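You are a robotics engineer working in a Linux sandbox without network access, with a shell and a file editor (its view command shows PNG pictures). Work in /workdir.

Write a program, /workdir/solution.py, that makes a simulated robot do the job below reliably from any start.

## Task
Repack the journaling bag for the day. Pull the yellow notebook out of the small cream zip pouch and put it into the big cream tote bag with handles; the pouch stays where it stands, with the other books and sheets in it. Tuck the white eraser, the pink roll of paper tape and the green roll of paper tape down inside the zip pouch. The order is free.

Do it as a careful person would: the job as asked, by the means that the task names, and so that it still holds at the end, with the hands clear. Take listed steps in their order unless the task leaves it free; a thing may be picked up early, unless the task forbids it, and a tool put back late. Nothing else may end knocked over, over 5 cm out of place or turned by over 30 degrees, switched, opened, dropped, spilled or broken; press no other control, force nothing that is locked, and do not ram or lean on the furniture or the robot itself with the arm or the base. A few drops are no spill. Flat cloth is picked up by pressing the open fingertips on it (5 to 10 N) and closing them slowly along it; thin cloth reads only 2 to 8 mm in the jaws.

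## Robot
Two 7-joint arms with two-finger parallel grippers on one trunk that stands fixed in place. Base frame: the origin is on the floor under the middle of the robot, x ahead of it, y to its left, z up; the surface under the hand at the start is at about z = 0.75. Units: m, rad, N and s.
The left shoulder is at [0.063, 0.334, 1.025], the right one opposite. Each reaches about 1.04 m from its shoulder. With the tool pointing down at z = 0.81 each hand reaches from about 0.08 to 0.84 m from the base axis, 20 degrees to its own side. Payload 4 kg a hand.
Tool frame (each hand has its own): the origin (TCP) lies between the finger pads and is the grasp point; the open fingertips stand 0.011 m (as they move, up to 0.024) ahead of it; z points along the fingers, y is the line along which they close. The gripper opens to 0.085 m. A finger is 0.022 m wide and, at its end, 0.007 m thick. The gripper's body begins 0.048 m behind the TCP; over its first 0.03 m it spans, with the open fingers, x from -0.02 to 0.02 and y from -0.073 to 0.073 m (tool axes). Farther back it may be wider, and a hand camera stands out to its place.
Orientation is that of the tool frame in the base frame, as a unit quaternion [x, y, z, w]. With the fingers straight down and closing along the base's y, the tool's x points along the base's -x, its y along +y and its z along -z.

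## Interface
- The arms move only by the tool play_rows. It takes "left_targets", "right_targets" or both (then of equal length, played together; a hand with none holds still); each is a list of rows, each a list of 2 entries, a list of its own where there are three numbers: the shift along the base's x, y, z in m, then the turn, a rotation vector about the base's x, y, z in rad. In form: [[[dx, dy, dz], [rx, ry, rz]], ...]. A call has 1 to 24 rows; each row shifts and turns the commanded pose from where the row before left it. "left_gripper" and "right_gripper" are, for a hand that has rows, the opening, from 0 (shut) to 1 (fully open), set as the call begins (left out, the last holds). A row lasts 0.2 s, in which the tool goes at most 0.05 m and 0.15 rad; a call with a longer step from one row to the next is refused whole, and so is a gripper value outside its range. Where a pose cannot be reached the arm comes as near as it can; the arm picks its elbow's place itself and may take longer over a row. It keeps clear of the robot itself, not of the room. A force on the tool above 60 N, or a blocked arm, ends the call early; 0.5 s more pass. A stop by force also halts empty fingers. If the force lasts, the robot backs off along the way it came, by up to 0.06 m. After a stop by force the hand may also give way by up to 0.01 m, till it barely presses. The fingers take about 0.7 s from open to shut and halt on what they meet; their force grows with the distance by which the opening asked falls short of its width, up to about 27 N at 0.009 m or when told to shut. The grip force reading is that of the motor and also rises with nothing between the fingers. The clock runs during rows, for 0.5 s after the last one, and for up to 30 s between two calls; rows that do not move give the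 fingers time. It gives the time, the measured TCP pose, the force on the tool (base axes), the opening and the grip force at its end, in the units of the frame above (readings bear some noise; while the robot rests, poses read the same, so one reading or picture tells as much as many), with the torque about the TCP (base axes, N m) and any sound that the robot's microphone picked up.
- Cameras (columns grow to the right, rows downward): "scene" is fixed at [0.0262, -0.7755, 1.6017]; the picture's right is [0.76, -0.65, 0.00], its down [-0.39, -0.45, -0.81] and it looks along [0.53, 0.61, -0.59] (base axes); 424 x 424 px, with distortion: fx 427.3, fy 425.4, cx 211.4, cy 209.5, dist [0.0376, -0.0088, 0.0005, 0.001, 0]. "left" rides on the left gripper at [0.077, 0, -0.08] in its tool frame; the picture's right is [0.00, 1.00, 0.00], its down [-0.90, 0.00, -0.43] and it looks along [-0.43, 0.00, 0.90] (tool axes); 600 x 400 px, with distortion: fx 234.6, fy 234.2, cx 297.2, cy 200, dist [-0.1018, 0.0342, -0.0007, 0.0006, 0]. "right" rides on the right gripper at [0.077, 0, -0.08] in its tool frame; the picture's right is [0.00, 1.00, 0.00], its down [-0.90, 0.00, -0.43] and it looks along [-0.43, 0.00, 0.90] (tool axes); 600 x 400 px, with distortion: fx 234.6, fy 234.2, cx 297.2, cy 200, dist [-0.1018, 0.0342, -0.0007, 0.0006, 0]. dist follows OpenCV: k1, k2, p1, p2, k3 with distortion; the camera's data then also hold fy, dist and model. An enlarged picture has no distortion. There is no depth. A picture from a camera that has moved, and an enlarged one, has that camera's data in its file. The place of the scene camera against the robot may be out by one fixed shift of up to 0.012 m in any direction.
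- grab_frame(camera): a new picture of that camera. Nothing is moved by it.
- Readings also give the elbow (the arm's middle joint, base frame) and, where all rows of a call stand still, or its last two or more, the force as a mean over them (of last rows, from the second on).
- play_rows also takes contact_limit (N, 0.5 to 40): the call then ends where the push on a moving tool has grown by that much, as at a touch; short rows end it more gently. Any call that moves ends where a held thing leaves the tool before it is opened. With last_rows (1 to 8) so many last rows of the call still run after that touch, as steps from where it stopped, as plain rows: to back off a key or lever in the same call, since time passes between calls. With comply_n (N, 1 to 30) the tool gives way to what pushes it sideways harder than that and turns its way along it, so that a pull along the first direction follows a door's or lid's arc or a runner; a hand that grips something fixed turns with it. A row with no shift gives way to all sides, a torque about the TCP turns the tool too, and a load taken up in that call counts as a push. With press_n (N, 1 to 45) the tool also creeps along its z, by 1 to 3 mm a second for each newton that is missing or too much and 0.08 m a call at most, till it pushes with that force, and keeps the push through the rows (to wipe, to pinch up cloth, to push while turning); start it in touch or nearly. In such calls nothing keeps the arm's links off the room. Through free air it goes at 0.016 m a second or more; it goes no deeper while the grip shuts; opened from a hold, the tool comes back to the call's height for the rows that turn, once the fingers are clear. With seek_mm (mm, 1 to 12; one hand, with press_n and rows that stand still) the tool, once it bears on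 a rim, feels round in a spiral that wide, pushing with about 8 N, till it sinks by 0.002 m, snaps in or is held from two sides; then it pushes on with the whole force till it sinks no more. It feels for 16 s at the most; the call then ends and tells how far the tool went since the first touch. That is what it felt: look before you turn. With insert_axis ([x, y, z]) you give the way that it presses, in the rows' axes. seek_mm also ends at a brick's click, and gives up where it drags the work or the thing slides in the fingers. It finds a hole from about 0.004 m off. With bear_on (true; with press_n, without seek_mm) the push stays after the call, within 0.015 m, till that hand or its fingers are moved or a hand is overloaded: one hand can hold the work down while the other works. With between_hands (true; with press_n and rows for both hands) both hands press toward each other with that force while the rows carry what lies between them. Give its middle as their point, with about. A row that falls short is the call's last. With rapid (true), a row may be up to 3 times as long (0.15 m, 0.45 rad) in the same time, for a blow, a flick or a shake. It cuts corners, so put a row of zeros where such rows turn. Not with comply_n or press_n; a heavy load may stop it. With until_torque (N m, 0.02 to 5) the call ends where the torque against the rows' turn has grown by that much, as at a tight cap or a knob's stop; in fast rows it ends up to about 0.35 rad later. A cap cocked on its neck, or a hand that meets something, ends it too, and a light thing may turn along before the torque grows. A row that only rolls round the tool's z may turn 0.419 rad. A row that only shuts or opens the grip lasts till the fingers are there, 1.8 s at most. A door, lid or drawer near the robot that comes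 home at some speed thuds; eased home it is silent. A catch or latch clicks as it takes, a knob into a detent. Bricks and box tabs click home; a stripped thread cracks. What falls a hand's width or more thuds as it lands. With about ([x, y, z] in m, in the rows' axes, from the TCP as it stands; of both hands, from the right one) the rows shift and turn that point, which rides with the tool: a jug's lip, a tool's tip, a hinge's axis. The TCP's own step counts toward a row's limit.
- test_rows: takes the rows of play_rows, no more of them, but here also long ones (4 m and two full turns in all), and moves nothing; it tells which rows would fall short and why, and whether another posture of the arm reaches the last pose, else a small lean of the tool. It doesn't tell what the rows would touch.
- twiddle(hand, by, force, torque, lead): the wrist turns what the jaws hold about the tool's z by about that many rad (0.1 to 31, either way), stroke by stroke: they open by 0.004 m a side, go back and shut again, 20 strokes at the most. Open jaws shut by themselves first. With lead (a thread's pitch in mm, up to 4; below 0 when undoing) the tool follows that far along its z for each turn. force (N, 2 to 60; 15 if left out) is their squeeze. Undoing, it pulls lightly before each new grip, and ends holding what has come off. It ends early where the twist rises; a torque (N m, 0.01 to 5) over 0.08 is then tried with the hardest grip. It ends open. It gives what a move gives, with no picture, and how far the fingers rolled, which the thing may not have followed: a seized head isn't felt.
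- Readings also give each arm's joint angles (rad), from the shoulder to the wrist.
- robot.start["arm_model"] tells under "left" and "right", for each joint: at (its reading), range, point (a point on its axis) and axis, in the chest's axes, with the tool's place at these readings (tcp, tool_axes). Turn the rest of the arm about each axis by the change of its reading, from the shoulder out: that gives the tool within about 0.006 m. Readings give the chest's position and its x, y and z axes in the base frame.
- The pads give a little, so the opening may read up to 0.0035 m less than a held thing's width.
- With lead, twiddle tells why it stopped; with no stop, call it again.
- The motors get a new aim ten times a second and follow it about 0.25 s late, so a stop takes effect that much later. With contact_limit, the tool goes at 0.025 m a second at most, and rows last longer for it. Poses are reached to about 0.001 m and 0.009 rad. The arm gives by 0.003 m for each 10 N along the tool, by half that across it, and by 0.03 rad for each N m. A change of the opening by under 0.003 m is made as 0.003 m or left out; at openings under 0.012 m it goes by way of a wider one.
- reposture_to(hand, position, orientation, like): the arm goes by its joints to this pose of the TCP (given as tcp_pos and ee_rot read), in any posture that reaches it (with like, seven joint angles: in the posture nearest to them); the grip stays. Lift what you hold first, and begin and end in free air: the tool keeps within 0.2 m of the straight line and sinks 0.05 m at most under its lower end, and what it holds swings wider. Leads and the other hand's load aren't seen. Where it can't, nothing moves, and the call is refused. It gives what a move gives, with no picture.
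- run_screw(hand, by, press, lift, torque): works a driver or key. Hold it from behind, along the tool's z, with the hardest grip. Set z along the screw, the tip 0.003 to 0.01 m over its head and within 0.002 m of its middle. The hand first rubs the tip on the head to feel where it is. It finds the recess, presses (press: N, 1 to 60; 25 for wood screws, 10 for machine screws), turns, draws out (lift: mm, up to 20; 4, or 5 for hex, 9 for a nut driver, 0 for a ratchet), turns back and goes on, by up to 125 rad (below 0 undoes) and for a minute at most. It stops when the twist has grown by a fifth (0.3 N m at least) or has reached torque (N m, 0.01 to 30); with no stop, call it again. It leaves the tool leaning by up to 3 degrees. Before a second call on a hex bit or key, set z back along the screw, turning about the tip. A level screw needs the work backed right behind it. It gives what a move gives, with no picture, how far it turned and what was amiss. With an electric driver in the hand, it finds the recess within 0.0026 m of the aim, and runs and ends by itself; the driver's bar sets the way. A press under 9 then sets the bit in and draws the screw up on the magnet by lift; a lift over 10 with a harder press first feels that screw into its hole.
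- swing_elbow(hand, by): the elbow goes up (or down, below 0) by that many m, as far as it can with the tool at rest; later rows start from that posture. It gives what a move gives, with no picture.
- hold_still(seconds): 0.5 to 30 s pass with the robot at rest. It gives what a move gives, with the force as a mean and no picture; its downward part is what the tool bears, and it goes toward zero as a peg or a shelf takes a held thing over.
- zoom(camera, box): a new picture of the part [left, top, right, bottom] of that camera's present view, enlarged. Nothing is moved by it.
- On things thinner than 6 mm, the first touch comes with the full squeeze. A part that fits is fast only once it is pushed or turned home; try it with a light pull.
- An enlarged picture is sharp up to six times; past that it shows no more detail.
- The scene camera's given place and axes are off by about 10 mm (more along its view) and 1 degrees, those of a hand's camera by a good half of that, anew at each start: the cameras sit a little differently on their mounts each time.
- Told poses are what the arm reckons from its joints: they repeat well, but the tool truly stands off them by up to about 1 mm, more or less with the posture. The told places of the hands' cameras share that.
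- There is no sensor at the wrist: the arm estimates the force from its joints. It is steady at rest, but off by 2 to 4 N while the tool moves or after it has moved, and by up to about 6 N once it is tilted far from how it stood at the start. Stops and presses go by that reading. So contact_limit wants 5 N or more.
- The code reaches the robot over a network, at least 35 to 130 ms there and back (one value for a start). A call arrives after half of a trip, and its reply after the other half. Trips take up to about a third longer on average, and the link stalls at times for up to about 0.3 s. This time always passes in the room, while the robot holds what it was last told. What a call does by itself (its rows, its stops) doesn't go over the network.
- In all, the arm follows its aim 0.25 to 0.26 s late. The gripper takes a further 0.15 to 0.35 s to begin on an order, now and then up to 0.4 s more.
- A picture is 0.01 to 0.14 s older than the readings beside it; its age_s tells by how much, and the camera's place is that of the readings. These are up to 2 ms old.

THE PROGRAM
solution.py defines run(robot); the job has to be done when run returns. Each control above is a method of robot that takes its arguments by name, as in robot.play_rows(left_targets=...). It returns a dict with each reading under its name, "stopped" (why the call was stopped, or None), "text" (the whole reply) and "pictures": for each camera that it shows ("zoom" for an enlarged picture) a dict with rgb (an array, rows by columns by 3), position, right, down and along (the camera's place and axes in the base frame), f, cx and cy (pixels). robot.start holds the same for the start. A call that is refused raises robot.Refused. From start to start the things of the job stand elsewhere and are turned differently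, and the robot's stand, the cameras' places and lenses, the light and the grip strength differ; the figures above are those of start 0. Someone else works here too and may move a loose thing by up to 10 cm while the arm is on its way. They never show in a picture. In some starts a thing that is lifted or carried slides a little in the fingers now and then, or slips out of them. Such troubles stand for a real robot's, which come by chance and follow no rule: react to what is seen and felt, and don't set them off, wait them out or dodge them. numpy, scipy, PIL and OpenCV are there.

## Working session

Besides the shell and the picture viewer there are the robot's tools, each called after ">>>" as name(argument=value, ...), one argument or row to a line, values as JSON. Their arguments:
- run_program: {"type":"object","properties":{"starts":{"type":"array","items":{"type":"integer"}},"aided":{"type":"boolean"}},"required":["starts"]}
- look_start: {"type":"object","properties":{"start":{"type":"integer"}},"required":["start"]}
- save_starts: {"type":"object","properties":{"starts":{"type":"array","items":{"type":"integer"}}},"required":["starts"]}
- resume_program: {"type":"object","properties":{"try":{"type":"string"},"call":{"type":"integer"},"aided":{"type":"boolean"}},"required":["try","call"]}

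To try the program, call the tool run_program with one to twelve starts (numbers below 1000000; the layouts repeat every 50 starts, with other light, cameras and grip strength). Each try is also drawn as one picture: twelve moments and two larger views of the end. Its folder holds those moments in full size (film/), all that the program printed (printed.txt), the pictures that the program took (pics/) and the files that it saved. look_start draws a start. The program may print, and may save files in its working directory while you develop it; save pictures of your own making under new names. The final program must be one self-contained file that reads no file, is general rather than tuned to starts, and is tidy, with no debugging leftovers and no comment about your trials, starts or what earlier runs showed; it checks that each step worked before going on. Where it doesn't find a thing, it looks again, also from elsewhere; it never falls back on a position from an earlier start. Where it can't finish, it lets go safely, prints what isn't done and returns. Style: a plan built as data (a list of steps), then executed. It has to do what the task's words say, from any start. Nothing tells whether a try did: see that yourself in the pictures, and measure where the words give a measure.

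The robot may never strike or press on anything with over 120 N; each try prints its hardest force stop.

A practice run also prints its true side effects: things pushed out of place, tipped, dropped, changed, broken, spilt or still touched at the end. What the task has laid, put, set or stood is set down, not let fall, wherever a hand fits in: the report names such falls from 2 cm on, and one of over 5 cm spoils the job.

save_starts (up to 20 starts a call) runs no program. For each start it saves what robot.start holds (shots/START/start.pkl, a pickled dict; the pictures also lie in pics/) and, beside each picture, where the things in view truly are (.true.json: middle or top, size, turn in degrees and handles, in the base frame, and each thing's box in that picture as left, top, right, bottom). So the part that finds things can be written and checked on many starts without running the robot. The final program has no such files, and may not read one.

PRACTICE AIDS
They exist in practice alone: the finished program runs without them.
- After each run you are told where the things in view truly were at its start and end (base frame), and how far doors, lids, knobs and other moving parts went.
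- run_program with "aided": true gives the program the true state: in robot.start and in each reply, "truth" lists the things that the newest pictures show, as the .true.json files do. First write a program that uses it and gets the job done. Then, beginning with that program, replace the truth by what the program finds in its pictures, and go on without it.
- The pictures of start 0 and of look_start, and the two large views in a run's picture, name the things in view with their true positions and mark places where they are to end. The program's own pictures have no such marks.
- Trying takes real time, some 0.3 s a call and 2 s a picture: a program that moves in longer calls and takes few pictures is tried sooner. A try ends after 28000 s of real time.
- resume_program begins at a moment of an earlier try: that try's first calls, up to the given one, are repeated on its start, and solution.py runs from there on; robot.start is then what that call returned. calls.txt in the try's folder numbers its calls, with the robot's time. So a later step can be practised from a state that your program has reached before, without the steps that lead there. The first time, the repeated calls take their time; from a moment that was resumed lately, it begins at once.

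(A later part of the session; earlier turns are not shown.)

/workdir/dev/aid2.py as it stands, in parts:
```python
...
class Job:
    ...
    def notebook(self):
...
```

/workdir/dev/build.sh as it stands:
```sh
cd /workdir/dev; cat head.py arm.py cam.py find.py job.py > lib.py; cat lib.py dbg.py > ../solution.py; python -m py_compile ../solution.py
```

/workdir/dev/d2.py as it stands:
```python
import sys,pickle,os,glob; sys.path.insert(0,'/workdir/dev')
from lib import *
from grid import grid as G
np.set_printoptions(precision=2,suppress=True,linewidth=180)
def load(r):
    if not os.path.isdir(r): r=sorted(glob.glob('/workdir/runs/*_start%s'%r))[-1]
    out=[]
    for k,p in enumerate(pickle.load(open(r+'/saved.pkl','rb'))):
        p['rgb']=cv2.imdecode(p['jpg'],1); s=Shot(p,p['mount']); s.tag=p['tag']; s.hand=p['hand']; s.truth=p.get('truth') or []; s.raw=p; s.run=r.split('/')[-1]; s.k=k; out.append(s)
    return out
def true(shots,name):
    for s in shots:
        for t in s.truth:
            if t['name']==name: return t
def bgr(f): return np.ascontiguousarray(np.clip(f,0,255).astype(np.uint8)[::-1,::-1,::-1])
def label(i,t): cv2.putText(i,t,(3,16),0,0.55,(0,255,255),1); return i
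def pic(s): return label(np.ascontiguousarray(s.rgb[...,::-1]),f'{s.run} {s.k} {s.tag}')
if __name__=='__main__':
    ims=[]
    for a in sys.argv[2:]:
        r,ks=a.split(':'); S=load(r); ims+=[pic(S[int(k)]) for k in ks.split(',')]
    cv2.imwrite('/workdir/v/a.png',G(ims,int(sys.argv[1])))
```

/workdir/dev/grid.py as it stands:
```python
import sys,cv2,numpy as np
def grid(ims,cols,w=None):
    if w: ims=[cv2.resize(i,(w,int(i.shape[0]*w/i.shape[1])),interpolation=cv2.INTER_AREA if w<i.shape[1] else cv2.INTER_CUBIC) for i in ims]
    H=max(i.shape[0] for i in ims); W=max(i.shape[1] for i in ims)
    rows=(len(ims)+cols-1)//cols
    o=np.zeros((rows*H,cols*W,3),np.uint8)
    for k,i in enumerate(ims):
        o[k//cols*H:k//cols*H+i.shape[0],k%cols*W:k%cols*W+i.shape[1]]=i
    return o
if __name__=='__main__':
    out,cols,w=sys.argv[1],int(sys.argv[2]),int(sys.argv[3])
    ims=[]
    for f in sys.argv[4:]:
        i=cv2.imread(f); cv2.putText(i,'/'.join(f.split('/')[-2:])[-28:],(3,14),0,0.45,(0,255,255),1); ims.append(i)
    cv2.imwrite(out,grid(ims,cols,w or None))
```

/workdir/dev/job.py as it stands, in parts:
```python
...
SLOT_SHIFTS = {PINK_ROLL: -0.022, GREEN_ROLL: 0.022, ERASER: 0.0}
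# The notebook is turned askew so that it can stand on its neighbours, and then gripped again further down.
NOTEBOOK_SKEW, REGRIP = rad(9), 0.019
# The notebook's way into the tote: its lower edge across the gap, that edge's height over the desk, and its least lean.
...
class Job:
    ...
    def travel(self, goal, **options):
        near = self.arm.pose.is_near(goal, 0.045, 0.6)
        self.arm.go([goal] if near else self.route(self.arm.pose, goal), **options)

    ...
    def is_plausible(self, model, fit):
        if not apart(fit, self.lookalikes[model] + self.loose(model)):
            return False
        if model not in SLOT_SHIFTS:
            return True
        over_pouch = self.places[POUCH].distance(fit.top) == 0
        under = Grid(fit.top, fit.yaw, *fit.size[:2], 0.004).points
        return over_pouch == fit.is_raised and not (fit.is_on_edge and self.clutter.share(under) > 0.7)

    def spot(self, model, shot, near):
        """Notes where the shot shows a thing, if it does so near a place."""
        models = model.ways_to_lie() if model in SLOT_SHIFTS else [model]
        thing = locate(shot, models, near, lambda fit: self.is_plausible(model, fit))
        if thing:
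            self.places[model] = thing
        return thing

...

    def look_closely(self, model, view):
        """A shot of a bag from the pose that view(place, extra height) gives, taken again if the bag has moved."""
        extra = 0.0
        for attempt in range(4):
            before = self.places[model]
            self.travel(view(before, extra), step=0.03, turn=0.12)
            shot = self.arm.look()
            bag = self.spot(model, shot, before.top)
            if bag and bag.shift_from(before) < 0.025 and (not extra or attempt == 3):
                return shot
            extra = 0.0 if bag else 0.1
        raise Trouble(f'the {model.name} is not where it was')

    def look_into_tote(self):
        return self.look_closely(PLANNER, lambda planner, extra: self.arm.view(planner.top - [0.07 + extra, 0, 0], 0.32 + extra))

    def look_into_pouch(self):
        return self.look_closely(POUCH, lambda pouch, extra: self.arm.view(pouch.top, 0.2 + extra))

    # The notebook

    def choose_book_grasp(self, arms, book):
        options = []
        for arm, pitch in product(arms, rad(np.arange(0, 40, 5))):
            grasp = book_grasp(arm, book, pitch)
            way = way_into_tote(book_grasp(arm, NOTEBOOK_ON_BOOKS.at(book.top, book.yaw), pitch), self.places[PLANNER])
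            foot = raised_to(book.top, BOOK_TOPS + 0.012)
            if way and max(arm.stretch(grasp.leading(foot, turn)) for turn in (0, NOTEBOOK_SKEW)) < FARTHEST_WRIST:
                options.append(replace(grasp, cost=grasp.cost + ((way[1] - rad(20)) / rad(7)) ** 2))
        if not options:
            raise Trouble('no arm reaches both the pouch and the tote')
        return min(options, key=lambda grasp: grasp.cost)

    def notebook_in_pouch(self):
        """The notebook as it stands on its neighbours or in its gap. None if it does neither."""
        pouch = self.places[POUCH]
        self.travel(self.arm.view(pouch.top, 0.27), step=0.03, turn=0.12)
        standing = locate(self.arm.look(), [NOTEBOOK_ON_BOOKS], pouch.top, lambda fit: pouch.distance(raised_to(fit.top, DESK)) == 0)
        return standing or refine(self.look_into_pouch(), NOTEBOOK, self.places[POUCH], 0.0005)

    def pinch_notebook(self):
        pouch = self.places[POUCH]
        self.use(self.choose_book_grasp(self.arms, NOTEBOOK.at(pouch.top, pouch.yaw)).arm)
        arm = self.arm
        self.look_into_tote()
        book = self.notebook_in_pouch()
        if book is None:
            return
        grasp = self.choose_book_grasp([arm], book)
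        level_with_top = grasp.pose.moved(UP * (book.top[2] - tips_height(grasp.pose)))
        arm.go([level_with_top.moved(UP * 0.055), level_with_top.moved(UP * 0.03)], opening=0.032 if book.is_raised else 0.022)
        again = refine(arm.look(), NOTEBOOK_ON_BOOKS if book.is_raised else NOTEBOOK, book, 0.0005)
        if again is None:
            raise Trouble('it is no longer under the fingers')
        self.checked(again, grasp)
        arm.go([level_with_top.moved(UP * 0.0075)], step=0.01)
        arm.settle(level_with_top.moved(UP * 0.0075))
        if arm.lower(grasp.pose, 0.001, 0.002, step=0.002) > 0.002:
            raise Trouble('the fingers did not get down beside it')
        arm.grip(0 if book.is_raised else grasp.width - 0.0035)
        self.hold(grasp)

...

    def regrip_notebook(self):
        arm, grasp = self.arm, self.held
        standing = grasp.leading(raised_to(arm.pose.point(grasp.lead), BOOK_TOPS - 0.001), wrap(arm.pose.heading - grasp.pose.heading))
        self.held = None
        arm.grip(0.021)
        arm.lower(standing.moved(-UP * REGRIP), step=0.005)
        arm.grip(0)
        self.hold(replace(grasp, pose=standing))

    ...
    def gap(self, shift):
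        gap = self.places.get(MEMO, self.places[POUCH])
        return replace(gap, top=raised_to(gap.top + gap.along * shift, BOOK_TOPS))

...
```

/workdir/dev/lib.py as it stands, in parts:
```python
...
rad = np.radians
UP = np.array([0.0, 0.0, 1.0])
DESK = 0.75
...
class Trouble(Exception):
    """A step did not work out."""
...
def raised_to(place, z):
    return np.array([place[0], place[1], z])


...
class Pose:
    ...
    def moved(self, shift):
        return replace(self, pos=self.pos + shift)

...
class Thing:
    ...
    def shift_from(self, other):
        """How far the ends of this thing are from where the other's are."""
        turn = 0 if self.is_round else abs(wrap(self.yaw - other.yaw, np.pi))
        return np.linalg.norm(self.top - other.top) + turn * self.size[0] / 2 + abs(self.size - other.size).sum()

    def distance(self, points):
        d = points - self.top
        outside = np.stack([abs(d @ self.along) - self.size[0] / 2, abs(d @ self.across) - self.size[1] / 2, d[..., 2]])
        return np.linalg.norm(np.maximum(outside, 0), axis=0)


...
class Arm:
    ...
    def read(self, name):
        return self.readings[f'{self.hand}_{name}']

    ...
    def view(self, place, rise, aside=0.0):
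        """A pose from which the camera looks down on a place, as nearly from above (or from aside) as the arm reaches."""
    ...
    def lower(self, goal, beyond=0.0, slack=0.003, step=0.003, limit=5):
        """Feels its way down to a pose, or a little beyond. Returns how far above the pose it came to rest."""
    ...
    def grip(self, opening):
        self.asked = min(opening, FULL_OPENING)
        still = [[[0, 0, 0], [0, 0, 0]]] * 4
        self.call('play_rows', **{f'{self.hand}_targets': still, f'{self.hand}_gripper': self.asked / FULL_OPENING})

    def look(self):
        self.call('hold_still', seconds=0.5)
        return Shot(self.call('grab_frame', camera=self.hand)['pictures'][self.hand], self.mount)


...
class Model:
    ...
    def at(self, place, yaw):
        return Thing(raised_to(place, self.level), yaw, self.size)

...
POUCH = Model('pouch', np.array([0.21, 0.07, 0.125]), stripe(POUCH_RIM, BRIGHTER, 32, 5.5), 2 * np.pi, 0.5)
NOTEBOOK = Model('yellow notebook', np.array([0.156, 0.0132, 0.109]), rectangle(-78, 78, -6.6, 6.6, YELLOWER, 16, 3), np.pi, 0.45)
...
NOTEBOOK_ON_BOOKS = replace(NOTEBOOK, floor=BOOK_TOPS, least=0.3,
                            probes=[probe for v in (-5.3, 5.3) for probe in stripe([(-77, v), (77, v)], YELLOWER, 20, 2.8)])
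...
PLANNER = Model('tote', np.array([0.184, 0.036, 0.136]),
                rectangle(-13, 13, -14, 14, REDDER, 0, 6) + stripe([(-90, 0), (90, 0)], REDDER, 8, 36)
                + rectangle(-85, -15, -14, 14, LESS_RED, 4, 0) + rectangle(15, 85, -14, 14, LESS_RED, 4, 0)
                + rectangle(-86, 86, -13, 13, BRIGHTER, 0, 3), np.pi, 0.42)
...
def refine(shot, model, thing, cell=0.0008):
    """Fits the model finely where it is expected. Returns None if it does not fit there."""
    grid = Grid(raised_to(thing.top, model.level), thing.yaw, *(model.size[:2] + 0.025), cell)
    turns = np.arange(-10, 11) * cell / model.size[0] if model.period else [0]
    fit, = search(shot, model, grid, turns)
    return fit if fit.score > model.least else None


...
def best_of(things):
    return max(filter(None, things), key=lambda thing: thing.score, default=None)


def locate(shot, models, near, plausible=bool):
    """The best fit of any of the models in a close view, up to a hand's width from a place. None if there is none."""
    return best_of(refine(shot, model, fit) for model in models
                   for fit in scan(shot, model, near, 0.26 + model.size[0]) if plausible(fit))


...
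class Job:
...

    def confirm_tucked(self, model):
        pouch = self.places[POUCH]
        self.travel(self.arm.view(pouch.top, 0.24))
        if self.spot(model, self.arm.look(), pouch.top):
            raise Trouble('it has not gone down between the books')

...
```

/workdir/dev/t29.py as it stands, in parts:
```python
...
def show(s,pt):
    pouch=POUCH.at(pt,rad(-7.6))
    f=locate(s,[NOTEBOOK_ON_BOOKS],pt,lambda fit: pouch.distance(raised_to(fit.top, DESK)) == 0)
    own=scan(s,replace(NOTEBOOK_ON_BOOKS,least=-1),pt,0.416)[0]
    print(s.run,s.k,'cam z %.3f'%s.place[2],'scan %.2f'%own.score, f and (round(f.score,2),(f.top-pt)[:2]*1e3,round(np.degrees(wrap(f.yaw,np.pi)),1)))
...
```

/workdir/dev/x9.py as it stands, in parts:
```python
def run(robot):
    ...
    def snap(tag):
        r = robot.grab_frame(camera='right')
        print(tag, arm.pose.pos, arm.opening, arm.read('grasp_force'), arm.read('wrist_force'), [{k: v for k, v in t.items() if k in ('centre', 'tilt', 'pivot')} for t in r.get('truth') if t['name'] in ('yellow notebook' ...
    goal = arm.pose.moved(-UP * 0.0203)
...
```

```bash
cd /workdir/dev; python - <<'EOF'
def sub(path, old, new, count=1):
    s = open(path).read()
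    assert s.count(old) >= 1, (path, old[:60])
    open(path, 'w').write(s.replace(old, new, count))
sub('job.py', '''    def regrip_notebook(self):
        arm, grasp''', '''    def regrip_notebook(self):
        """Eases the grip just so far that the fingers slide down the covers while they still steady the notebook."""
        arm, grasp''')
sub('job.py', '''        arm.grip(0.021)
        arm.lower(standing.moved(-UP * REGRIP), step=0.005)
''', '''        for play in (0.0013, 0.0045):
            arm.grip(grasp.width + play)
            if arm.lower(standing.moved(-UP * REGRIP), step=0.005) < 0.003:
                break
''')
s = open('job.py').read()
a = s.index('    def look_closely('); b = s.index('    # The notebook\n')
s = s[:a] + '''    def look_into_tote(self):
        """A close shot of the tote, taken again if the tote has moved, and from further off if it does not show."""
        extra = 0.0
        for attempt in range(4):
            before = self.places[PLANNER]
            self.travel(self.arm.view(before.top - [0.07 + extra, 0, 0], 0.32 + extra), step=0.03, turn=0.12)
            shot = self.arm.look()
            planner = self.spot(PLANNER, shot, before.top)
            if planner and planner.shift_from(before) < 0.025 and (not extra or attempt == 3):
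                return shot
            extra = 0.0 if planner else 0.1
        raise Trouble('the tote is not where it was')

    def look_into_pouch(self, rise):
        """A shot from above the pouch, by which its place is brought up to date."""
        self.travel(self.arm.view(self.places[POUCH].top, rise), step=0.03, turn=0.12)
        shot = self.arm.look()
        self.spot(POUCH, shot, self.places[POUCH].top)
        return shot

''' + s[b:]
a = s.index('    def notebook_in_pouch('); b = s.index('    def pinch_notebook(')
s = s[:a] + '''    def notebook_in_pouch(self):
        """The notebook as it stands on its neighbours or in its gap. None if it does neither."""
        shot, pouch = self.look_into_pouch(0.27), self.places[POUCH]
        standing = locate(shot, [NOTEBOOK_ON_BOOKS], pouch.top, lambda fit: pouch.distance(raised_to(fit.top, DESK)) == 0)
        return standing or refine(self.look_into_pouch(0.2), NOTEBOOK, self.places[POUCH], 0.0005)

''' + s[b:]
old = '''        pouch = self.places[POUCH]
        self.travel(self.arm.view(pouch.top, 0.24))
        if self.spot(model, self.arm.look(), pouch.top):
'''
assert old in s
s = s.replace(old, '''        if self.spot(model, self.look_into_pouch(0.24), self.places[POUCH].top):
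''')
open('job.py', 'w').write(s)
EOF
sh build.sh; cd ../runs; for r in 306 314 317 318 324; do echo == $r; grep -A14 "STOPPED" 038_start$r/log.txt | grep -E "STOPPED|spot|grasp|set_down" | cut -c1-150 | sed 's/the held thing left the tool; the commanded pose//'; done
```

```text
== 306
 218.4   STOPPED stopped in row 15 (right hand):  [ 690.6   49.6 1009.9]
 233.2   spot green roll at [701.4  81.6]  score 0.89 moved [10.8 32. ] err [-0.6 -0.4]
 233.2   grasp right head 330 pitch 50 side -1 width 42 tilt 45 shift 22 cost 0.24
 238.9   spot green roll at [700.2  82.4]  score 0.96 moved [-1.2  0.8] err [-1.8  0.4]
== 314
 245.8   STOPPED stopped in row 7 (right hand):   [369.8 -82.5 943.3]
 261.4   spot eraser at [377.2 -91.1]  score 0.97 moved [ 7.4 -8.6] err [ 0.2 -2.1]
 261.4   grasp right head 138 pitch 50 side 1 width 62 tilt 45 shift 0 cost 1.11
 267.2   spot eraser at [378.4 -89.1]  score 0.98 moved [1.1 2. ] err [ 1.4 -0.1]
== 317
 111.3   STOPPED stopped in row 3 (right hand):   [ 668.  -251.9  888.8]
 119.5   grasp right head -7 pitch 10 side 0 width 13 tilt 0 shift 0 cost 0.76
 127.1   spot tote at [973.2 -69.1]  score 0.55 moved [0. 0.] err [5.2 6.9]
 134.9   spot pouch at [ 671.6 -253.6]  score 0.86 moved [0. 0.] err [0.6 1.4]
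 134.9   grasp right head -8 pitch 10 side 0 width 13 tilt 0 shift 0 cost 0.76
 252.7   STOPPED stopped in row 24 (right hand):  [ 673.6 -173.4 1010.8]
 267.7   spot green roll at [642.8 -88.6]  score 0.75 moved [-30.8  84.8] err [-0.2 -0.6]
 267.7   grasp right head 300 pitch 50 side -1 width 42 tilt 45 shift 22 cost 0.07
 273.9   spot green roll at [642.  -86.6]  score 0.96 moved [-0.8  2. ] err [-1.   1.4]
 280.6   STOPPED stopped in row 8 (right hand):   [635.1 -74.2 997.8]
 295.8   spot green roll at [643.9 -91.4]  score 0.83 moved [  8.8 -17.2] err [-0.1  0.6]
 295.8   grasp right head 330 pitch 50 side -1 width 42 tilt 45 shift 22 cost 0.19
 301.3   spot green roll at [642.7 -90.6]  score 0.94 moved [-1.2  0.8] err [-1.3  1.4]
== 318
 217.1   STOPPED stopped in row 17 (right hand):  [ 667.6 -171.5 1010.5]
 232.5   spot green roll at [ 653.6 -128.7]  score 0.92 moved [-14.   42.8] err [-1.4  0.3]
 232.5   grasp right head 300 pitch 50 side -1 width 42 tilt 45 shift 22 cost 0.10
 238.5   spot green roll at [ 652.4 -128.7]  score 0.97 moved [-1.2  0. ] err [-2.6  0.3]
== 324
 274.2   STOPPED stopped in row 7 (left hand):  i [512.6  64.2 974.5]
 289.6   spot eraser None true [0.529, 0.089, 0.756]
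 292.9   spot eraser at [527.7  86.5]  score 0.88 moved [15.1 22.3] err [-1.3 -2.5]
```

```bash
cd /workdir/dev; cat > t30.py <<'EOF'
from d2 import *
from multiprocessing import Pool
def one(r):
    S=load(r); out=[]
    T=[s for s in S if s.tag in('confirm_tucked','look_into_pouch','notebook_in_pouch')]
    for s in T[2:7]:
        t=[t for t in s.truth if t['name']=='canvas zip pouch']
        if not t: continue
        pt=np.array(t[0]['centre']); m=replace(POUCH,least=-1)
        a=refine(s,m,m.at(pt,rad(-7.6))); b=best_of(refine(s,m,m.at(pt+[dx,0,0],rad(172.4))) for dx in(-0.008,))
        out.append('%.2f/%.2f(%.0f,%.0f)'%(a.score,b.score,*((a.top-pt)[:2]*1e3)))
    return r[-3:]+' '+' '.join(out)
with Pool(4) as p:
    for l in p.map(one,sorted(glob.glob('/workdir/runs/038*'))): print(l)
EOF
python t30.py
```

```text
306 0.75/0.42(0,0) 0.81/0.39(0,0) 0.72/0.43(-2,0) 0.69/0.44(-2,0) 0.71/0.43(-1,2)
307 0.67/0.35(-1,1) 0.72/0.42(0,1) 0.64/0.41(-1,2) 0.63/0.40(-2,1) 0.56/0.42(-2,1)
314 0.81/0.39(1,-1) 0.80/0.40(1,-1) 0.76/0.43(-2,-1) 0.73/0.43(-2,0) 0.72/0.44(-2,0)
316 0.20/0.18(-11,3) 0.19/0.18(-15,-7) 0.19/0.17(-10,6) 0.22/0.18(-10,5) 0.19/0.17(-9,5)
317 0.82/0.39(0,2) 0.85/0.42(0,1) 0.74/0.37(0,2) 0.79/0.39(1,1) 0.73/0.44(-1,2)
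318 0.69/0.37(-2,0) 0.71/0.34(-2,0) 0.76/0.42(-3,0) 0.74/0.42(-3,0) 0.72/0.42(-3,-0)
319 0.38/0.30(3,-0) 0.38/0.33(2,2) 0.37/0.29(4,-1) 0.37/0.29(3,-0) 0.37/0.30(3,-0)
320 0.76/0.40(0,1) 0.81/0.38(0,0) 0.83/0.41(-1,0) 0.78/0.41(-1,1) 0.73/0.37(-1,1)
321 0.79/0.39(1,-1) 0.82/0.39(1,-1) 0.77/0.42(-1,0) 0.75/0.37(1,-0) 0.58/0.32(1,-2)
322 0.67/0.38(1,-0) 0.69/0.39(1,-0) 0.67/0.44(-2,0) 0.64/0.44(-2,0) 0.58/0.44(-2,-1)
323 0.77/0.38(1,-2) 0.77/0.36(-0,-2) 0.78/0.40(-2,-1) 0.75/0.43(-2,-1) 0.76/0.44(-1,-1)
324 0.68/0.36(1,-2) 0.72/0.43(-0,-2) 0.65/0.44(-1,1) 0.62/0.41(-2,-0) 0.67/0.41(-2,0)
```

```bash
cd /workdir/dev; cat build.sh; wc -l head.py arm.py cam.py find.py job.py dbg.py; ls ../runs | tail -5
```

```text
cd /workdir/dev; cat head.py arm.py cam.py find.py job.py > lib.py; cat lib.py dbg.py > ../solution.py; python -m py_compile ../solution.py
  143 head.py
  149 arm.py
  119 cam.py
  187 find.py
  661 job.py
   99 dbg.py
 1358 total
039_start316
040_start316
041_start316
042_start316
043_start316
```

```bash
cd /workdir/dev; cat head.py arm.py cam.py
```

```text
"""Repack the journaling bag: yellow notebook into the tote, eraser and tape rolls into the zip pouch."""
from contextlib import suppress
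from dataclasses import dataclass, replace
from functools import cache
from itertools import combinations, product

import cv2
import numpy as np
from scipy import ndimage
from scipy.optimize import least_squares
from scipy.spatial.transform import Rotation

rad = np.radians
UP = np.array([0.0, 0.0, 1.0])
DESK = 0.75
BOOK_TOPS = DESK + 0.1045

FINGERS_DOWN = Rotation.from_quat([1, 0, 0, 0])
CAMERA = np.array([0.077, 0.0, -0.08])
CAMERA_TILT = rad(25.5)
FULL_OPENING = 0.085
TIP_AHEAD = 0.024
TIP_HALF_WIDTH = 0.011
WRIST = np.array([0.0, 0.0, -0.309])
NEAREST_WRIST, FARTHEST_WRIST = 0.28, 0.725
# Spheres that cover a hand: x, y, z in the tool frame, and radius.
HAND = np.array([[0, 0.035, 0.005, 0.018], [0, -0.035, 0.005, 0.018], [0, 0.048, -0.05, 0.025], [0, -0.048, -0.05, 0.025],
                 [0, 0, -0.1, 0.045], [0, 0, -0.16, 0.045], [0, 0, -0.23, 0.05], [0, 0, -0.31, 0.06],
                 [0.077, 0, -0.085, 0.03], [0.06, 0, -0.17, 0.045]])


class Trouble(Exception):
    """A step did not work out."""


class Lost(Trouble):
    """A thing is not to be found, so that trying again is of no use."""


# ---------------------------------------------------------------- geometry

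def wrap(angle, period=2 * np.pi):
    return (angle + period / 2) % period - period / 2


def toward(angle):
    return np.array([np.cos(angle), np.sin(angle), 0.0])


def bearing(vector):
    return np.arctan2(vector[1], vector[0])


def raised_to(place, z):
    return np.array([place[0], place[1], z])


@dataclass(eq=False)
class Pose:
    """A tool pose. The camera is on the side of the heading, and a positive pitch leans the fingers that way."""
    pos: np.ndarray
    heading: float = 0.0
    pitch: float = 0.0
    roll: float = 0.0

    @classmethod
    def of(cls, pos, rot):
        heading, nod, roll = (rot * FINGERS_DOWN.inv()).as_euler('ZYX')
        return cls(np.array(pos, float), heading, -nod, roll)

    @classmethod
    def putting(cls, tool_point, place, *angles):
        """The pose with these angles that brings a point of the tool frame to a place."""
        return cls(place - cls(np.zeros(3), *angles).point(tool_point), *angles)

    @property
    def rot(self):
        return Rotation.from_euler('ZYX', [self.heading, -self.pitch, self.roll]) * FINGERS_DOWN

    def point(self, tool_point):
        return self.pos + self.rot.apply(tool_point)

    def local(self, place):
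        return self.rot.inv().apply(place - self.pos)

    def moved(self, shift):
        return replace(self, pos=self.pos + shift)

    def is_near(self, other, shift=0.006, turn=0.04):
        return np.linalg.norm(self.pos - other.pos) < shift and (self.rot * other.rot.inv()).magnitude() < turn

    def at_height(self, z):
        return replace(self, pos=raised_to(self.pos, z))


@dataclass(eq=False)
class Thing:
    """An upright box: the middle of its top, the direction of its length, its size, and how well a picture fitted it."""
    top: np.ndarray
    yaw: float
    size: np.ndarray
    score: float = 0.0

    @property
    def floor(self):
        return self.top[2] - self.size[2]

    @property
    def is_raised(self):
        return self.floor > DESK + 0.01

    @property
    def is_on_edge(self):
        return self.size[2] > self.size[1]

    @property
    def is_round(self):
        return self.size[0] == self.size[1]

    @property
    def along(self):
        return toward(self.yaw)

    @property
    def across(self):
        return toward(self.yaw + np.pi / 2)

    def shift_from(self, other):
        """How far the ends of this thing are from where the other's are."""
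        turn = 0 if self.is_round else abs(wrap(self.yaw - other.yaw, np.pi))
        return np.linalg.norm(self.top - other.top) + turn * self.size[0] / 2 + abs(self.size - other.size).sum()

    def distance(self, points):
        d = points - self.top
        outside = np.stack([abs(d @ self.along) - self.size[0] / 2, abs(d @ self.across) - self.size[1] / 2, d[..., 2]])
        return np.linalg.norm(np.maximum(outside, 0), axis=0)


def clearance(pose, things, spheres=HAND):
    centres = pose.point(spheres[:, :3])
    return min(((thing.distance(centres) - spheres[:, 3]).min() for thing in things), default=1.0)


# ---------------------------------------------------------------- arms


class Arm:
    """One arm: its readings, and moves along lists of poses."""

    def __init__(self, robot, hand, readings):
        self.robot, self.hand, self.readings = robot, hand, readings
        self.side = 1 if hand == 'left' else -1
        self.shoulder = np.add(robot.start['chest position'], [0.06, 0.333 * self.side, 0.0])
        self.mount = np.zeros(6)
        self.asked = FULL_OPENING
        self.rest = Pose(np.array([0.35, 0.48 * self.side, 1.2]), 0.4 * self.side, rad(15))

    def call(self, control, **arguments):
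        reply = getattr(self.robot, control)(**arguments)
        self.readings.update(reply)
        return reply

    def read(self, name):
        return self.readings[f'{self.hand}_{name}']

    @property
    def pose(self):
        return Pose.of(self.read('tcp_pos'), Rotation.from_quat(self.read('ee_rot')))

    @property
    def opening(self):
        return self.read('grip_width')

    def stretch(self, pose):
        return np.linalg.norm(pose.point(WRIST) - self.shoulder)

    def twist(self, pose):
        """The heading against the arm's own direction; the wrist cannot turn through half a circle from it."""
        return wrap(pose.heading - bearing(pose.pos - self.shoulder))

    def eased(self, pose, pivot=(0, 0, 0)):
        """The pose, pushed out if it is too near the shoulder, or leaned about a point of the tool if it is too far."""
        if self.stretch(pose) < NEAREST_WRIST:
            return pose.moved((pose.point(WRIST) - self.shoulder) * (NEAREST_WRIST / self.stretch(pose) - 1))
        place = pose.point(pivot)
        axis = np.cross(pose.point(WRIST) - place, self.shoulder - place)
        nudge = Rotation.from_rotvec(axis / np.linalg.norm(axis) * rad(1))
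        for _ in range(60):
            if self.stretch(pose) <= FARTHEST_WRIST:
                break
            rot = nudge * pose.rot
            pose = Pose.of(place - rot.apply(pivot), rot)
        return pose

    def view(self, place, rise, aside=0.0):
        """A pose from which the camera looks down on a place, as nearly from above (or from aside) as the arm reaches."""
        heading = bearing(place - self.shoulder)
        for lean in np.linspace(0, 1, 21):
            spot = place + UP * rise - toward(heading) * 0.2 * lean ** 3 + toward(heading + np.pi / 2) * self.side * aside
            pose = Pose.putting(CAMERA, spot, heading, CAMERA_TILT + rad(40) * min(1, 1.4 * lean))
            if self.stretch(pose) < FARTHEST_WRIST - 0.02:
                break
        return self.eased(pose)

    def between(self, poses, step, turn):
        """Poses about a step or a turn apart that lead from the first pose through the others."""
        out = [poses[0]]
        for a, b in zip(poses, poses[1:]):
            swing = wrap(bearing(b.pos - self.shoulder) - bearing(a.pos - self.shoulder))
            turns = np.array([self.twist(b) - self.twist(a) + swing, b.pitch - a.pitch, b.roll - a.roll])
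            if abs(wrap(turns[0])) < 0.3:
                turns[0] = wrap(turns[0])
            angle = np.hypot(abs(turns[0]) + abs(turns[2]), turns[1])
            count = int(max(np.linalg.norm(b.pos - a.pos) / step, angle / turn)) + 1
            for share in np.arange(1, count) / count:
                angles = np.add([a.heading, a.pitch, a.roll], share * turns)
                out.append(self.eased(Pose(a.pos + share * (b.pos - a.pos), *angles)))
            out.append(b)
        return out

    def rows(self, poses, step, turn):
        rows = []
        path = self.between([self.pose, *poses], step, turn)
        for a, b in zip(path, path[1:]):
            shift, rotation = b.pos - a.pos, (b.rot * a.rot.inv()).as_rotvec()
            parts = int(max(np.linalg.norm(shift) / step, np.linalg.norm(rotation) / turn) / 1.14) + 1
            rows += [[(shift / parts).tolist(), (rotation / parts).tolist()]] * parts
        return rows

    def can_follow(self, poses):
        try:
            reply = self.robot.test_rows(**{f'{self.hand}_targets': self.rows(poses, 0.5, 0.7)})
        except self.robot.Refused:
            return False
        return 'fall short' not in reply['text']

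    def follow(self, poses, step=0.04, turn=0.13, opening=None, **options):
        """Goes through the poses. Returns why the move was stopped, or None."""
        rows = self.rows(poses, step, turn)
        if opening is not None:
            self.asked = opening
            options[f'{self.hand}_gripper'] = opening / FULL_OPENING
        for first in range(0, len(rows), 24):
            reply = self.call('play_rows', **{f'{self.hand}_targets': rows[first:first + 24]}, **options)
            if reply['stopped'] or 'out of reach' in reply['text']:
                return reply['stopped']
        return None

    def go(self, poses, **options):
        """Goes through the poses in free air and makes sure that it got to the last."""
        for way in (poses, poses[-1:]):
            stopped = self.follow(way, **options)
            if stopped:
                raise Trouble(f'the {self.hand} arm was stopped: {stopped}')
            if self.pose.is_near(poses[-1]):
                return
            if not self.pose.is_near(poses[-1], 0.025, 0.15):
                break
        raise Trouble(f'the {self.hand} arm fell short')

    def settle(self, goal):
        for _ in range(2):
            if not self.pose.is_near(goal, 0.0006, 0.006):
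                self.go([goal])

    def lower(self, goal, beyond=0.0, slack=0.003, step=0.003, limit=5):
        """Feels its way down to a pose, or a little beyond. Returns how far above the pose it came to rest."""
        for _ in range(2):
            self.follow([goal.moved(-UP * beyond)], step=step, contact_limit=limit)
            height = self.pose.pos[2] - goal.pos[2]
            if height < slack:
                break
        return height

    def unwind(self, goal):
        """Goes to a high pose by way of the joints, so that the arm is in its usual posture there."""
        usual = [-self.side * bearing(goal.pos - self.shoulder), 0.3, 0, 1.2, 0, 1.6, -self.side * self.twist(goal)]
        try:
            self.call('reposture_to', hand=self.hand, position=goal.pos.tolist(), orientation=goal.rot.as_quat().tolist(), like=usual)
        except self.robot.Refused:
            self.follow([goal])

    def grip(self, opening):
        self.asked = min(opening, FULL_OPENING)
        still = [[[0, 0, 0], [0, 0, 0]]] * 4
        self.call('play_rows', **{f'{self.hand}_targets': still, f'{self.hand}_gripper': self.asked / FULL_OPENING})

    def look(self):
        self.call('hold_still', seconds=0.5)
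        return Shot(self.call('grab_frame', camera=self.hand)['pictures'][self.hand], self.mount)


# ---------------------------------------------------------------- cameras

class Shot:
    """A picture from a hand camera. The mount is the camera's error: a shift and a turn in its own axes."""

    def __init__(self, picture, mount):
        self.rgb = picture['rgb']
        self.told_place = np.array(picture['position'], float)
        self.told_axes = np.column_stack([picture['right'], picture['down'], picture['along']])
        self.focal = np.array([picture['f'], picture.get('fy') or picture['f']])
        self.middle = np.array([picture['cx'], picture['cy']])
        self.lens = np.zeros(5) if picture.get('dist') is None else np.array(picture['dist'])
        self.mount = mount

    def frame(self, mount=None):
        mount = self.mount if mount is None else mount
        return self.told_place + self.told_axes @ mount[:3], self.told_axes @ Rotation.from_rotvec(mount[3:]).as_matrix()

    @property
    def place(self):
        return self.frame()[0]

    def project(self, points):
        place, axes = self.frame()
        seen = (points - place) @ axes
        depth = np.maximum(seen[..., 2], 1e-3)
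        x, y = seen[..., 0] / depth, seen[..., 1] / depth
        k1, k2, p1, p2, k3 = self.lens
        r = np.minimum(x * x + y * y, 4.0)
        scale = 1 + r * (k1 + r * (k2 + r * k3))
        bent = np.stack([x * scale + 2 * p1 * x * y + p2 * (r + 2 * x * x),
                         y * scale + p1 * (r + 2 * y * y) + 2 * p2 * x * y], -1)
        return bent * self.focal + self.middle

    def flatten(self, grid):
        """The picture's colours at the grid's points, and where these are in view."""
        pixels = self.project(grid.points).astype(np.float32)
        height, width = self.rgb.shape[:2]
        seen = (pixels > 1).all(-1) & (pixels < [width - 2, height - 2]).all(-1)
        spacing = np.linalg.norm(np.diff(pixels, axis=0), axis=-1)[seen[1:]]
        blur = 0.4 * np.median(spacing) if spacing.size else 0
        image = self.rgb.astype(np.float32)
        if blur > 0.5:
            image = cv2.GaussianBlur(image, (0, 0), blur)
        return cv2.remap(image, pixels[..., 0], pixels[..., 1], cv2.INTER_LINEAR, borderMode=cv2.BORDER_REPLICATE), seen


class Grid:
    """Evenly spaced points on a level plane. Rows step along the yaw, columns across it."""

    def __init__(self, middle, yaw, length, width, cell):
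        self.middle, self.yaw, self.cell = np.array(middle, float), yaw, cell
        self.half = np.round(np.array([length, width]) / 2 / cell).astype(int)
        self.points = self.place(np.stack(np.mgrid[:2 * self.half[0] + 1, :2 * self.half[1] + 1], -1))

    def place(self, index):
        offset = (np.asarray(index) - self.half) * self.cell
        return self.middle + offset[..., :1] * toward(self.yaw) + offset[..., 1:] * toward(self.yaw + np.pi / 2)


def blurred(image, sigma):
    return cv2.GaussianBlur(image.astype(np.float32), (0, 0), sigma)


def texture(image):
    """The fine pattern of a picture, free of its lighting."""
    level = np.log(image.mean(-1) + 10)
    detail = blurred(level, 0.8) - blurred(level, 4)
    return np.clip(128 + 45 * detail / np.sqrt(blurred(detail ** 2, 6) + 0.012 ** 2), 0, 255).astype(np.uint8)


def common_points(a, b):
    """Desk-level points at which two shots show the same detail, and how well each pair is fixed along x and y."""
    rise = max(a.place[2], b.place[2]) - DESK
    grid = Grid([*(a.place + b.place)[:2] / 2, DESK], 0, 2.4 * rise, 2.4 * rise, rise / 280)
    (flat_a, seen_a), (flat_b, seen_b) = a.flatten(grid), b.flatten(grid)
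    usable = ndimage.binary_erosion(seen_a & seen_b, iterations=10)
    first, second = texture(flat_a), texture(flat_b)
    corners = cv2.goodFeaturesToTrack(first, 1200, 0.02, 9, mask=usable.astype(np.uint8), blockSize=9)
    if corners is None:
        return np.zeros((0, 3)), np.zeros((0, 3)), np.zeros((0, 2, 2))
    there, found, _ = cv2.calcOpticalFlowPyrLK(first, second, corners, None, winSize=(21, 21), maxLevel=2)
    corners, there = corners[:, 0, ::-1], there[:, 0, ::-1]
    window = np.mgrid[-10:11, -10:11][:, None]
    patches = [ndimage.map_coordinates(image - 128.0, at.T[..., None, None] + window, order=1)
               for image, at in ((first, corners), (second, there))]
    alike = (patches[0] * patches[1]).sum((1, 2)) / (np.prod([np.linalg.norm(p, axis=(1, 2)) for p in patches], 0) + 1)
    slopes = [np.stack(np.gradient(p, axis=(1, 2)), -1) for p in patches]
    shared = np.einsum('nrci,nrcj->nij', *slopes)
    strength, ways = np.linalg.eigh(shared + shared.transpose(0, 2, 1))
    weights = np.clip(strength / (strength[:, 1:] + 1), 0, 1)[..., None] * ways.transpose(0, 2, 1)
    good = (found.ravel() > 0) & (alike > 0.65)
    return grid.place(corners[good]), grid.place(there[good]), weights[good]


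def calibrate(shots):
    """Sets the shots' shared mount so that they agree on where the details of the desk are."""
    mount = shots[0].mount
    for tolerances in ((0.004, 0.0015), (0.0008, 0.0004)):
        pairs = []
        for a, b in combinations(shots, 2):
            *points, weights = common_points(a, b)
            pairs.append((weights, [(s, (p - s.place) @ s.frame()[1]) for s, p in zip((a, b), points)]))

        def misfit(guess, tolerance):
            errors = [guess / [0.008, 0.008, 0.008, 0.012, 0.012, 0.012]]
            for weights, sightings in pairs:
                hits = []
                for shot, rays in sightings:
                    place, axes = shot.frame(guess)
                    rays = rays @ axes.T
                    hits.append(place[:2] + rays[:, :2] * (DESK - place[2]) / rays[:, 2:])
                errors.append(np.einsum('nij,nj->ni', weights, hits[0] - hits[1]).ravel() / tolerance)
            return np.concatenate(errors)

        for tolerance in tolerances:
            mount[:] = least_squares(misfit, mount, loss='cauchy', x_scale=1e-3, args=(tolerance,)).x
```

```bash
cd /workdir/dev; cat find.py
```

```text
# ---------------------------------------------------------------- finding things

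BRIGHTER = (1.0, 1.0, 1.0)
REDDER = (8.0, -8.0, 0.0)
LESS_RED = (-8.0, 8.0, 0.0)
YELLOWER = (3.0, 3.0, -6.0)
WHITER = (0.0, 0.0, 3.0)
# Tape colours, as the logarithms of red over green and of green over blue.
TINTS = {'pink': (0.2, 0.02), 'green': (-0.11, 0.08), 'yellow': (0.1, 0.28)}


def edges(corners, colour, count):
    """Probes along a line of corners (mm). To the left of the line the colour is stronger than to its right."""
    corners = np.array(corners, float) / 1000
    run = np.r_[0, np.cumsum(np.linalg.norm(np.diff(corners, axis=0), axis=1))]
    marks = np.linspace(0, run[-1], count + 1)
    stops = np.column_stack([np.interp(marks, run, column) for column in corners.T])
    return [((a + b) / 2, bearing(b - a) + np.pi / 2, colour) for a, b in zip(stops, stops[1:])]


def stripe(corners, colour, count, width):
    """Probes along both sides of a stripe of that colour and width (mm)."""
    return [(point - width / 2000 * toward(inward)[:2], inward, colour)
            for point, normal, _ in edges(corners, colour, count) for inward in (normal, normal + np.pi)]


def ring(radius, colour, count, width):
    return stripe([radius * toward(angle)[:2] for angle in np.linspace(0, 2 * np.pi, 8 * count)], colour, count, width)


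def rectangle(u0, u1, v0, v1, colour, along, across):
    corners = [(u0, v0), (u1, v0), (u1, v1), (u0, v1), (u0, v0)]
    return [probe for i, count in enumerate([along, across] * 2) for probe in edges(corners[i:i + 2], colour, count)]


@dataclass(eq=False)
class Model:
    """What a thing's top looks like: its edges, the turn after which it looks the same, and the score it must reach."""
    name: str
    size: np.ndarray
    probes: list
    period: float
    least: float
    tint: str = None
    floor: float = DESK

    @property
    def level(self):
        return self.floor + self.size[2]

    def at(self, place, yaw):
        return Thing(raised_to(place, self.level), yaw, self.size)

    def ways_to_lie(self):
        """The models of a small thing that lies flat on the desk, stands on edge there, or lies on the books."""
        half_length, _, half_thickness = self.size * 500
        narrow = rectangle(-half_length, half_length, -half_thickness, half_thickness, BRIGHTER, 8, 5)
        return [self, replace(self, size=self.size[[0, 2, 1]], probes=narrow, period=np.pi, least=0.72), replace(self, floor=BOOK_TOPS)]


POUCH_RIM = [(-95, 7.5), (-75, 18.5), (-60, 24), (-40, 27.5), (-5, 30), (35, 33), (55, 30), (65, 26), (87, 3),
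             (55, -23.5), (35, -32.5), (15, -36.5), (-5, -37), (-25, -35), (-45, -29.5), (-65, -20.5), (-95, -1)]
PINK_ROLL = Model('pink roll', np.array([0.042, 0.042, 0.015]), ring(18, BRIGHTER, 24, 6), 0, 0.52, 'pink')
GREEN_ROLL = replace(PINK_ROLL, name='green roll', tint='green')
ERASER = Model('eraser', np.array([0.062, 0.022, 0.012]), rectangle(-31, 31, -11, 11, BRIGHTER, 10, 6), np.pi, 0.7)
POUCH = Model('pouch', np.array([0.21, 0.07, 0.125]), stripe(POUCH_RIM, BRIGHTER, 32, 5.5), 2 * np.pi, 0.5)
NOTEBOOK = Model('yellow notebook', np.array([0.156, 0.0132, 0.109]), rectangle(-78, 78, -6.6, 6.6, YELLOWER, 16, 3), np.pi, 0.45)
# Both covers are matched one by one here, so that the notebook in its gap, which looks narrower, does not fit.
NOTEBOOK_ON_BOOKS = replace(NOTEBOOK, floor=BOOK_TOPS, least=0.3,
                            probes=[probe for v in (-5.3, 5.3) for probe in stripe([(-77, v), (77, v)], YELLOWER, 20, 2.8)])
MEMO = Model('white memo book', np.array([0.146, 0.0125, BOOK_TOPS - DESK]), rectangle(-73, 73, -6.25, 6.25, WHITER, 16, 2), np.pi, 0.55)
# The tote is found by the red planner with a strap that stands in it.
PLANNER = Model('tote', np.array([0.184, 0.036, 0.136]),
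                rectangle(-13, 13, -14, 14, REDDER, 0, 6) + stripe([(-90, 0), (90, 0)], REDDER, 8, 36)
                + rectangle(-85, -15, -14, 14, LESS_RED, 4, 0) + rectangle(15, 85, -14, 14, LESS_RED, 4, 0)
                + rectangle(-86, 86, -13, 13, BRIGHTER, 0, 3), np.pi, 0.42)


def search(shot, model, grid, turns, count=1):
    """The places on the grid where the model fits best, with scores of at most 1."""
    flat, seen = shot.flatten(grid)
    slopes = np.gradient(blurred(np.log(flat + 12), 1.0) * 2.8, axis=(0, 1))
    margin = int(max(np.linalg.norm(probe[0]) for probe in model.probes) / grid.cell) + 2
    rows, columns = seen.shape

    @cache
    def response(colour, direction):
        along, across, _ = toward(direction * np.pi / 12)
        contrast = (along * slopes[0] + across * slopes[1]) @ np.float32(colour)
        return np.pad((np.tanh(contrast) * seen).astype(np.float32), margin)

    best, best_turn = np.full(seen.shape, -np.inf, np.float32), np.zeros(seen.shape)
    for turn in turns:
        total = np.zeros_like(best)
        for point, normal, colour in model.probes:
            offset = point[0] * toward(turn) + point[1] * toward(turn + np.pi / 2)
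            row, column = np.round(offset[:2] / grid.cell).astype(int) + margin
            total += response(colour, round((normal + turn) * 12 / np.pi) % 24)[row:row + rows, column:column + columns]
        best_turn[total > best] = turn
        best = np.maximum(best, total)
    peaks = np.argwhere(best == ndimage.maximum_filter(best, int(0.03 / grid.cell)))
    peaks = peaks[np.argsort(-best[tuple(peaks.T)])[:count]]
    return [Thing(grid.place(peak), grid.yaw + best_turn[tuple(peak)], model.size, best[tuple(peak)] / len(model.probes))
            for peak in peaks]


def tint_of(shot, roll):
    grid = Grid(roll.top, 0, 0.044, 0.044, 0.001)
    radii = np.linalg.norm(grid.points - roll.top, axis=-1)
    on_tape = radii < 0.006 if roll.is_on_edge else abs(radii - 0.0185) < 0.0015
    tint = -np.diff(np.log(np.median(shot.flatten(grid)[0][on_tape], axis=0) + 8))
    return min(TINTS, key=lambda name: np.linalg.norm(tint - TINTS[name]))


def scan(shot, model, middle, extent):
    """All good fits of the model, at any turn, in a square of the desk."""
    cell = 0.0025 if model.size[0] > 0.1 else 0.002
    turns = np.arange(0, model.period + 1e-6, 2.5 * cell / model.size[0])
    fits = search(shot, model, Grid(raised_to(middle, model.level), 0, extent, extent, cell), turns, 5)
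    return [fit for fit in fits if fit.score > model.least and (model.tint is None or tint_of(shot, fit) == model.tint)]


def refine(shot, model, thing, cell=0.0008):
    """Fits the model finely where it is expected. Returns None if it does not fit there."""
    grid = Grid(raised_to(thing.top, model.level), thing.yaw, *(model.size[:2] + 0.025), cell)
    turns = np.arange(-10, 11) * cell / model.size[0] if model.period else [0]
    fit, = search(shot, model, grid, turns)
    return fit if fit.score > model.least else None


def apart(thing, others):
    return all(np.linalg.norm(thing.top - other.top) > 0.02 for other in others)


def best_of(things):
    return max(filter(None, things), key=lambda thing: thing.score, default=None)


def locate(shot, models, near, plausible=bool):
    """The best fit of any of the models in a close view, up to a hand's width from a place. None if there is none."""
    return best_of(refine(shot, model, fit) for model in models
                   for fit in scan(shot, model, near, 0.26 + model.size[0]) if plausible(fit))


def gap_in(shot, pouch):
    """The gap that the notebook has left in the pouch, to the right of the memo book. None if it does not show."""
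    grid = Grid(raised_to(pouch.top + pouch.across * 0.015, BOOK_TOPS), pouch.yaw, 0.2, 0.05, 0.0005)
    memo, = search(shot, MEMO, grid, rad(np.arange(-5, 5.1, 0.25)))
    if memo.score < MEMO.least:
        return None
    grid = Grid(memo.top, memo.yaw, 0.11, 0.07, 0.0004)
    blue = np.median(shot.flatten(grid)[0][..., 2], axis=0)
    slope = ndimage.gaussian_filter1d(np.log(blue + 5), 1.5, order=1)
    offsets = (np.arange(len(blue)) - grid.half[1]) * grid.cell
    left = offsets[np.argmax(slope * (abs(offsets + MEMO.size[1] / 2) < 0.002))]
    right = offsets[np.argmin(slope * (abs(offsets - left + 0.015) < 0.0058))]
    middle = memo.top + memo.across * (left + right) / 2 + memo.along * ((pouch.top - memo.top) @ memo.along)
    return Thing(middle, memo.yaw, np.array([MEMO.size[0], left - right, MEMO.size[2]]))


class Clutter:
    """Where things lie on the desk: the places that look unlike bare wood in every shot."""

    def __init__(self, shots, loose):
        self.grid = Grid([0.65, 0, DESK + 0.01], 0, 1.1, 2.0, 0.004)
        self.taken = np.ones(self.grid.points.shape[:2], bool)
        for shot in shots:
            flat, seen = shot.flatten(self.grid)
            level = np.log(flat + 8)
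            tint = level[..., 0] - level[..., 2]
            contrast = np.sqrt(blurred((level - blurred(level, 2.5)) ** 2, 2).mean(-1))
            self.taken &= ~seen | (abs(tint - np.median(tint[seen])) > 0.3) | (contrast > 0.09)
        for thing in loose:
            self.taken &= thing.distance(self.grid.points) > 0.016

    def share(self, points):
        """The share of these points that have something lying under them."""
        index = (np.reshape(points, (-1, 3)) - self.grid.middle)[:, :2] / self.grid.cell + self.grid.half
        return ndimage.map_coordinates(self.taken.astype(float), index.T, order=0, cval=1).mean()

    def news(self, earlier):
        """The places where something lies now and nothing did earlier, the largest first."""
        patches, count = ndimage.label(ndimage.binary_opening(self.taken & ~ndimage.binary_dilation(earlier.taken), iterations=2))
        cells = sorted((np.argwhere(patches == number + 1) for number in range(count)), key=len, reverse=True)
        return [self.grid.place(patch.mean(0)) for patch in cells]
```

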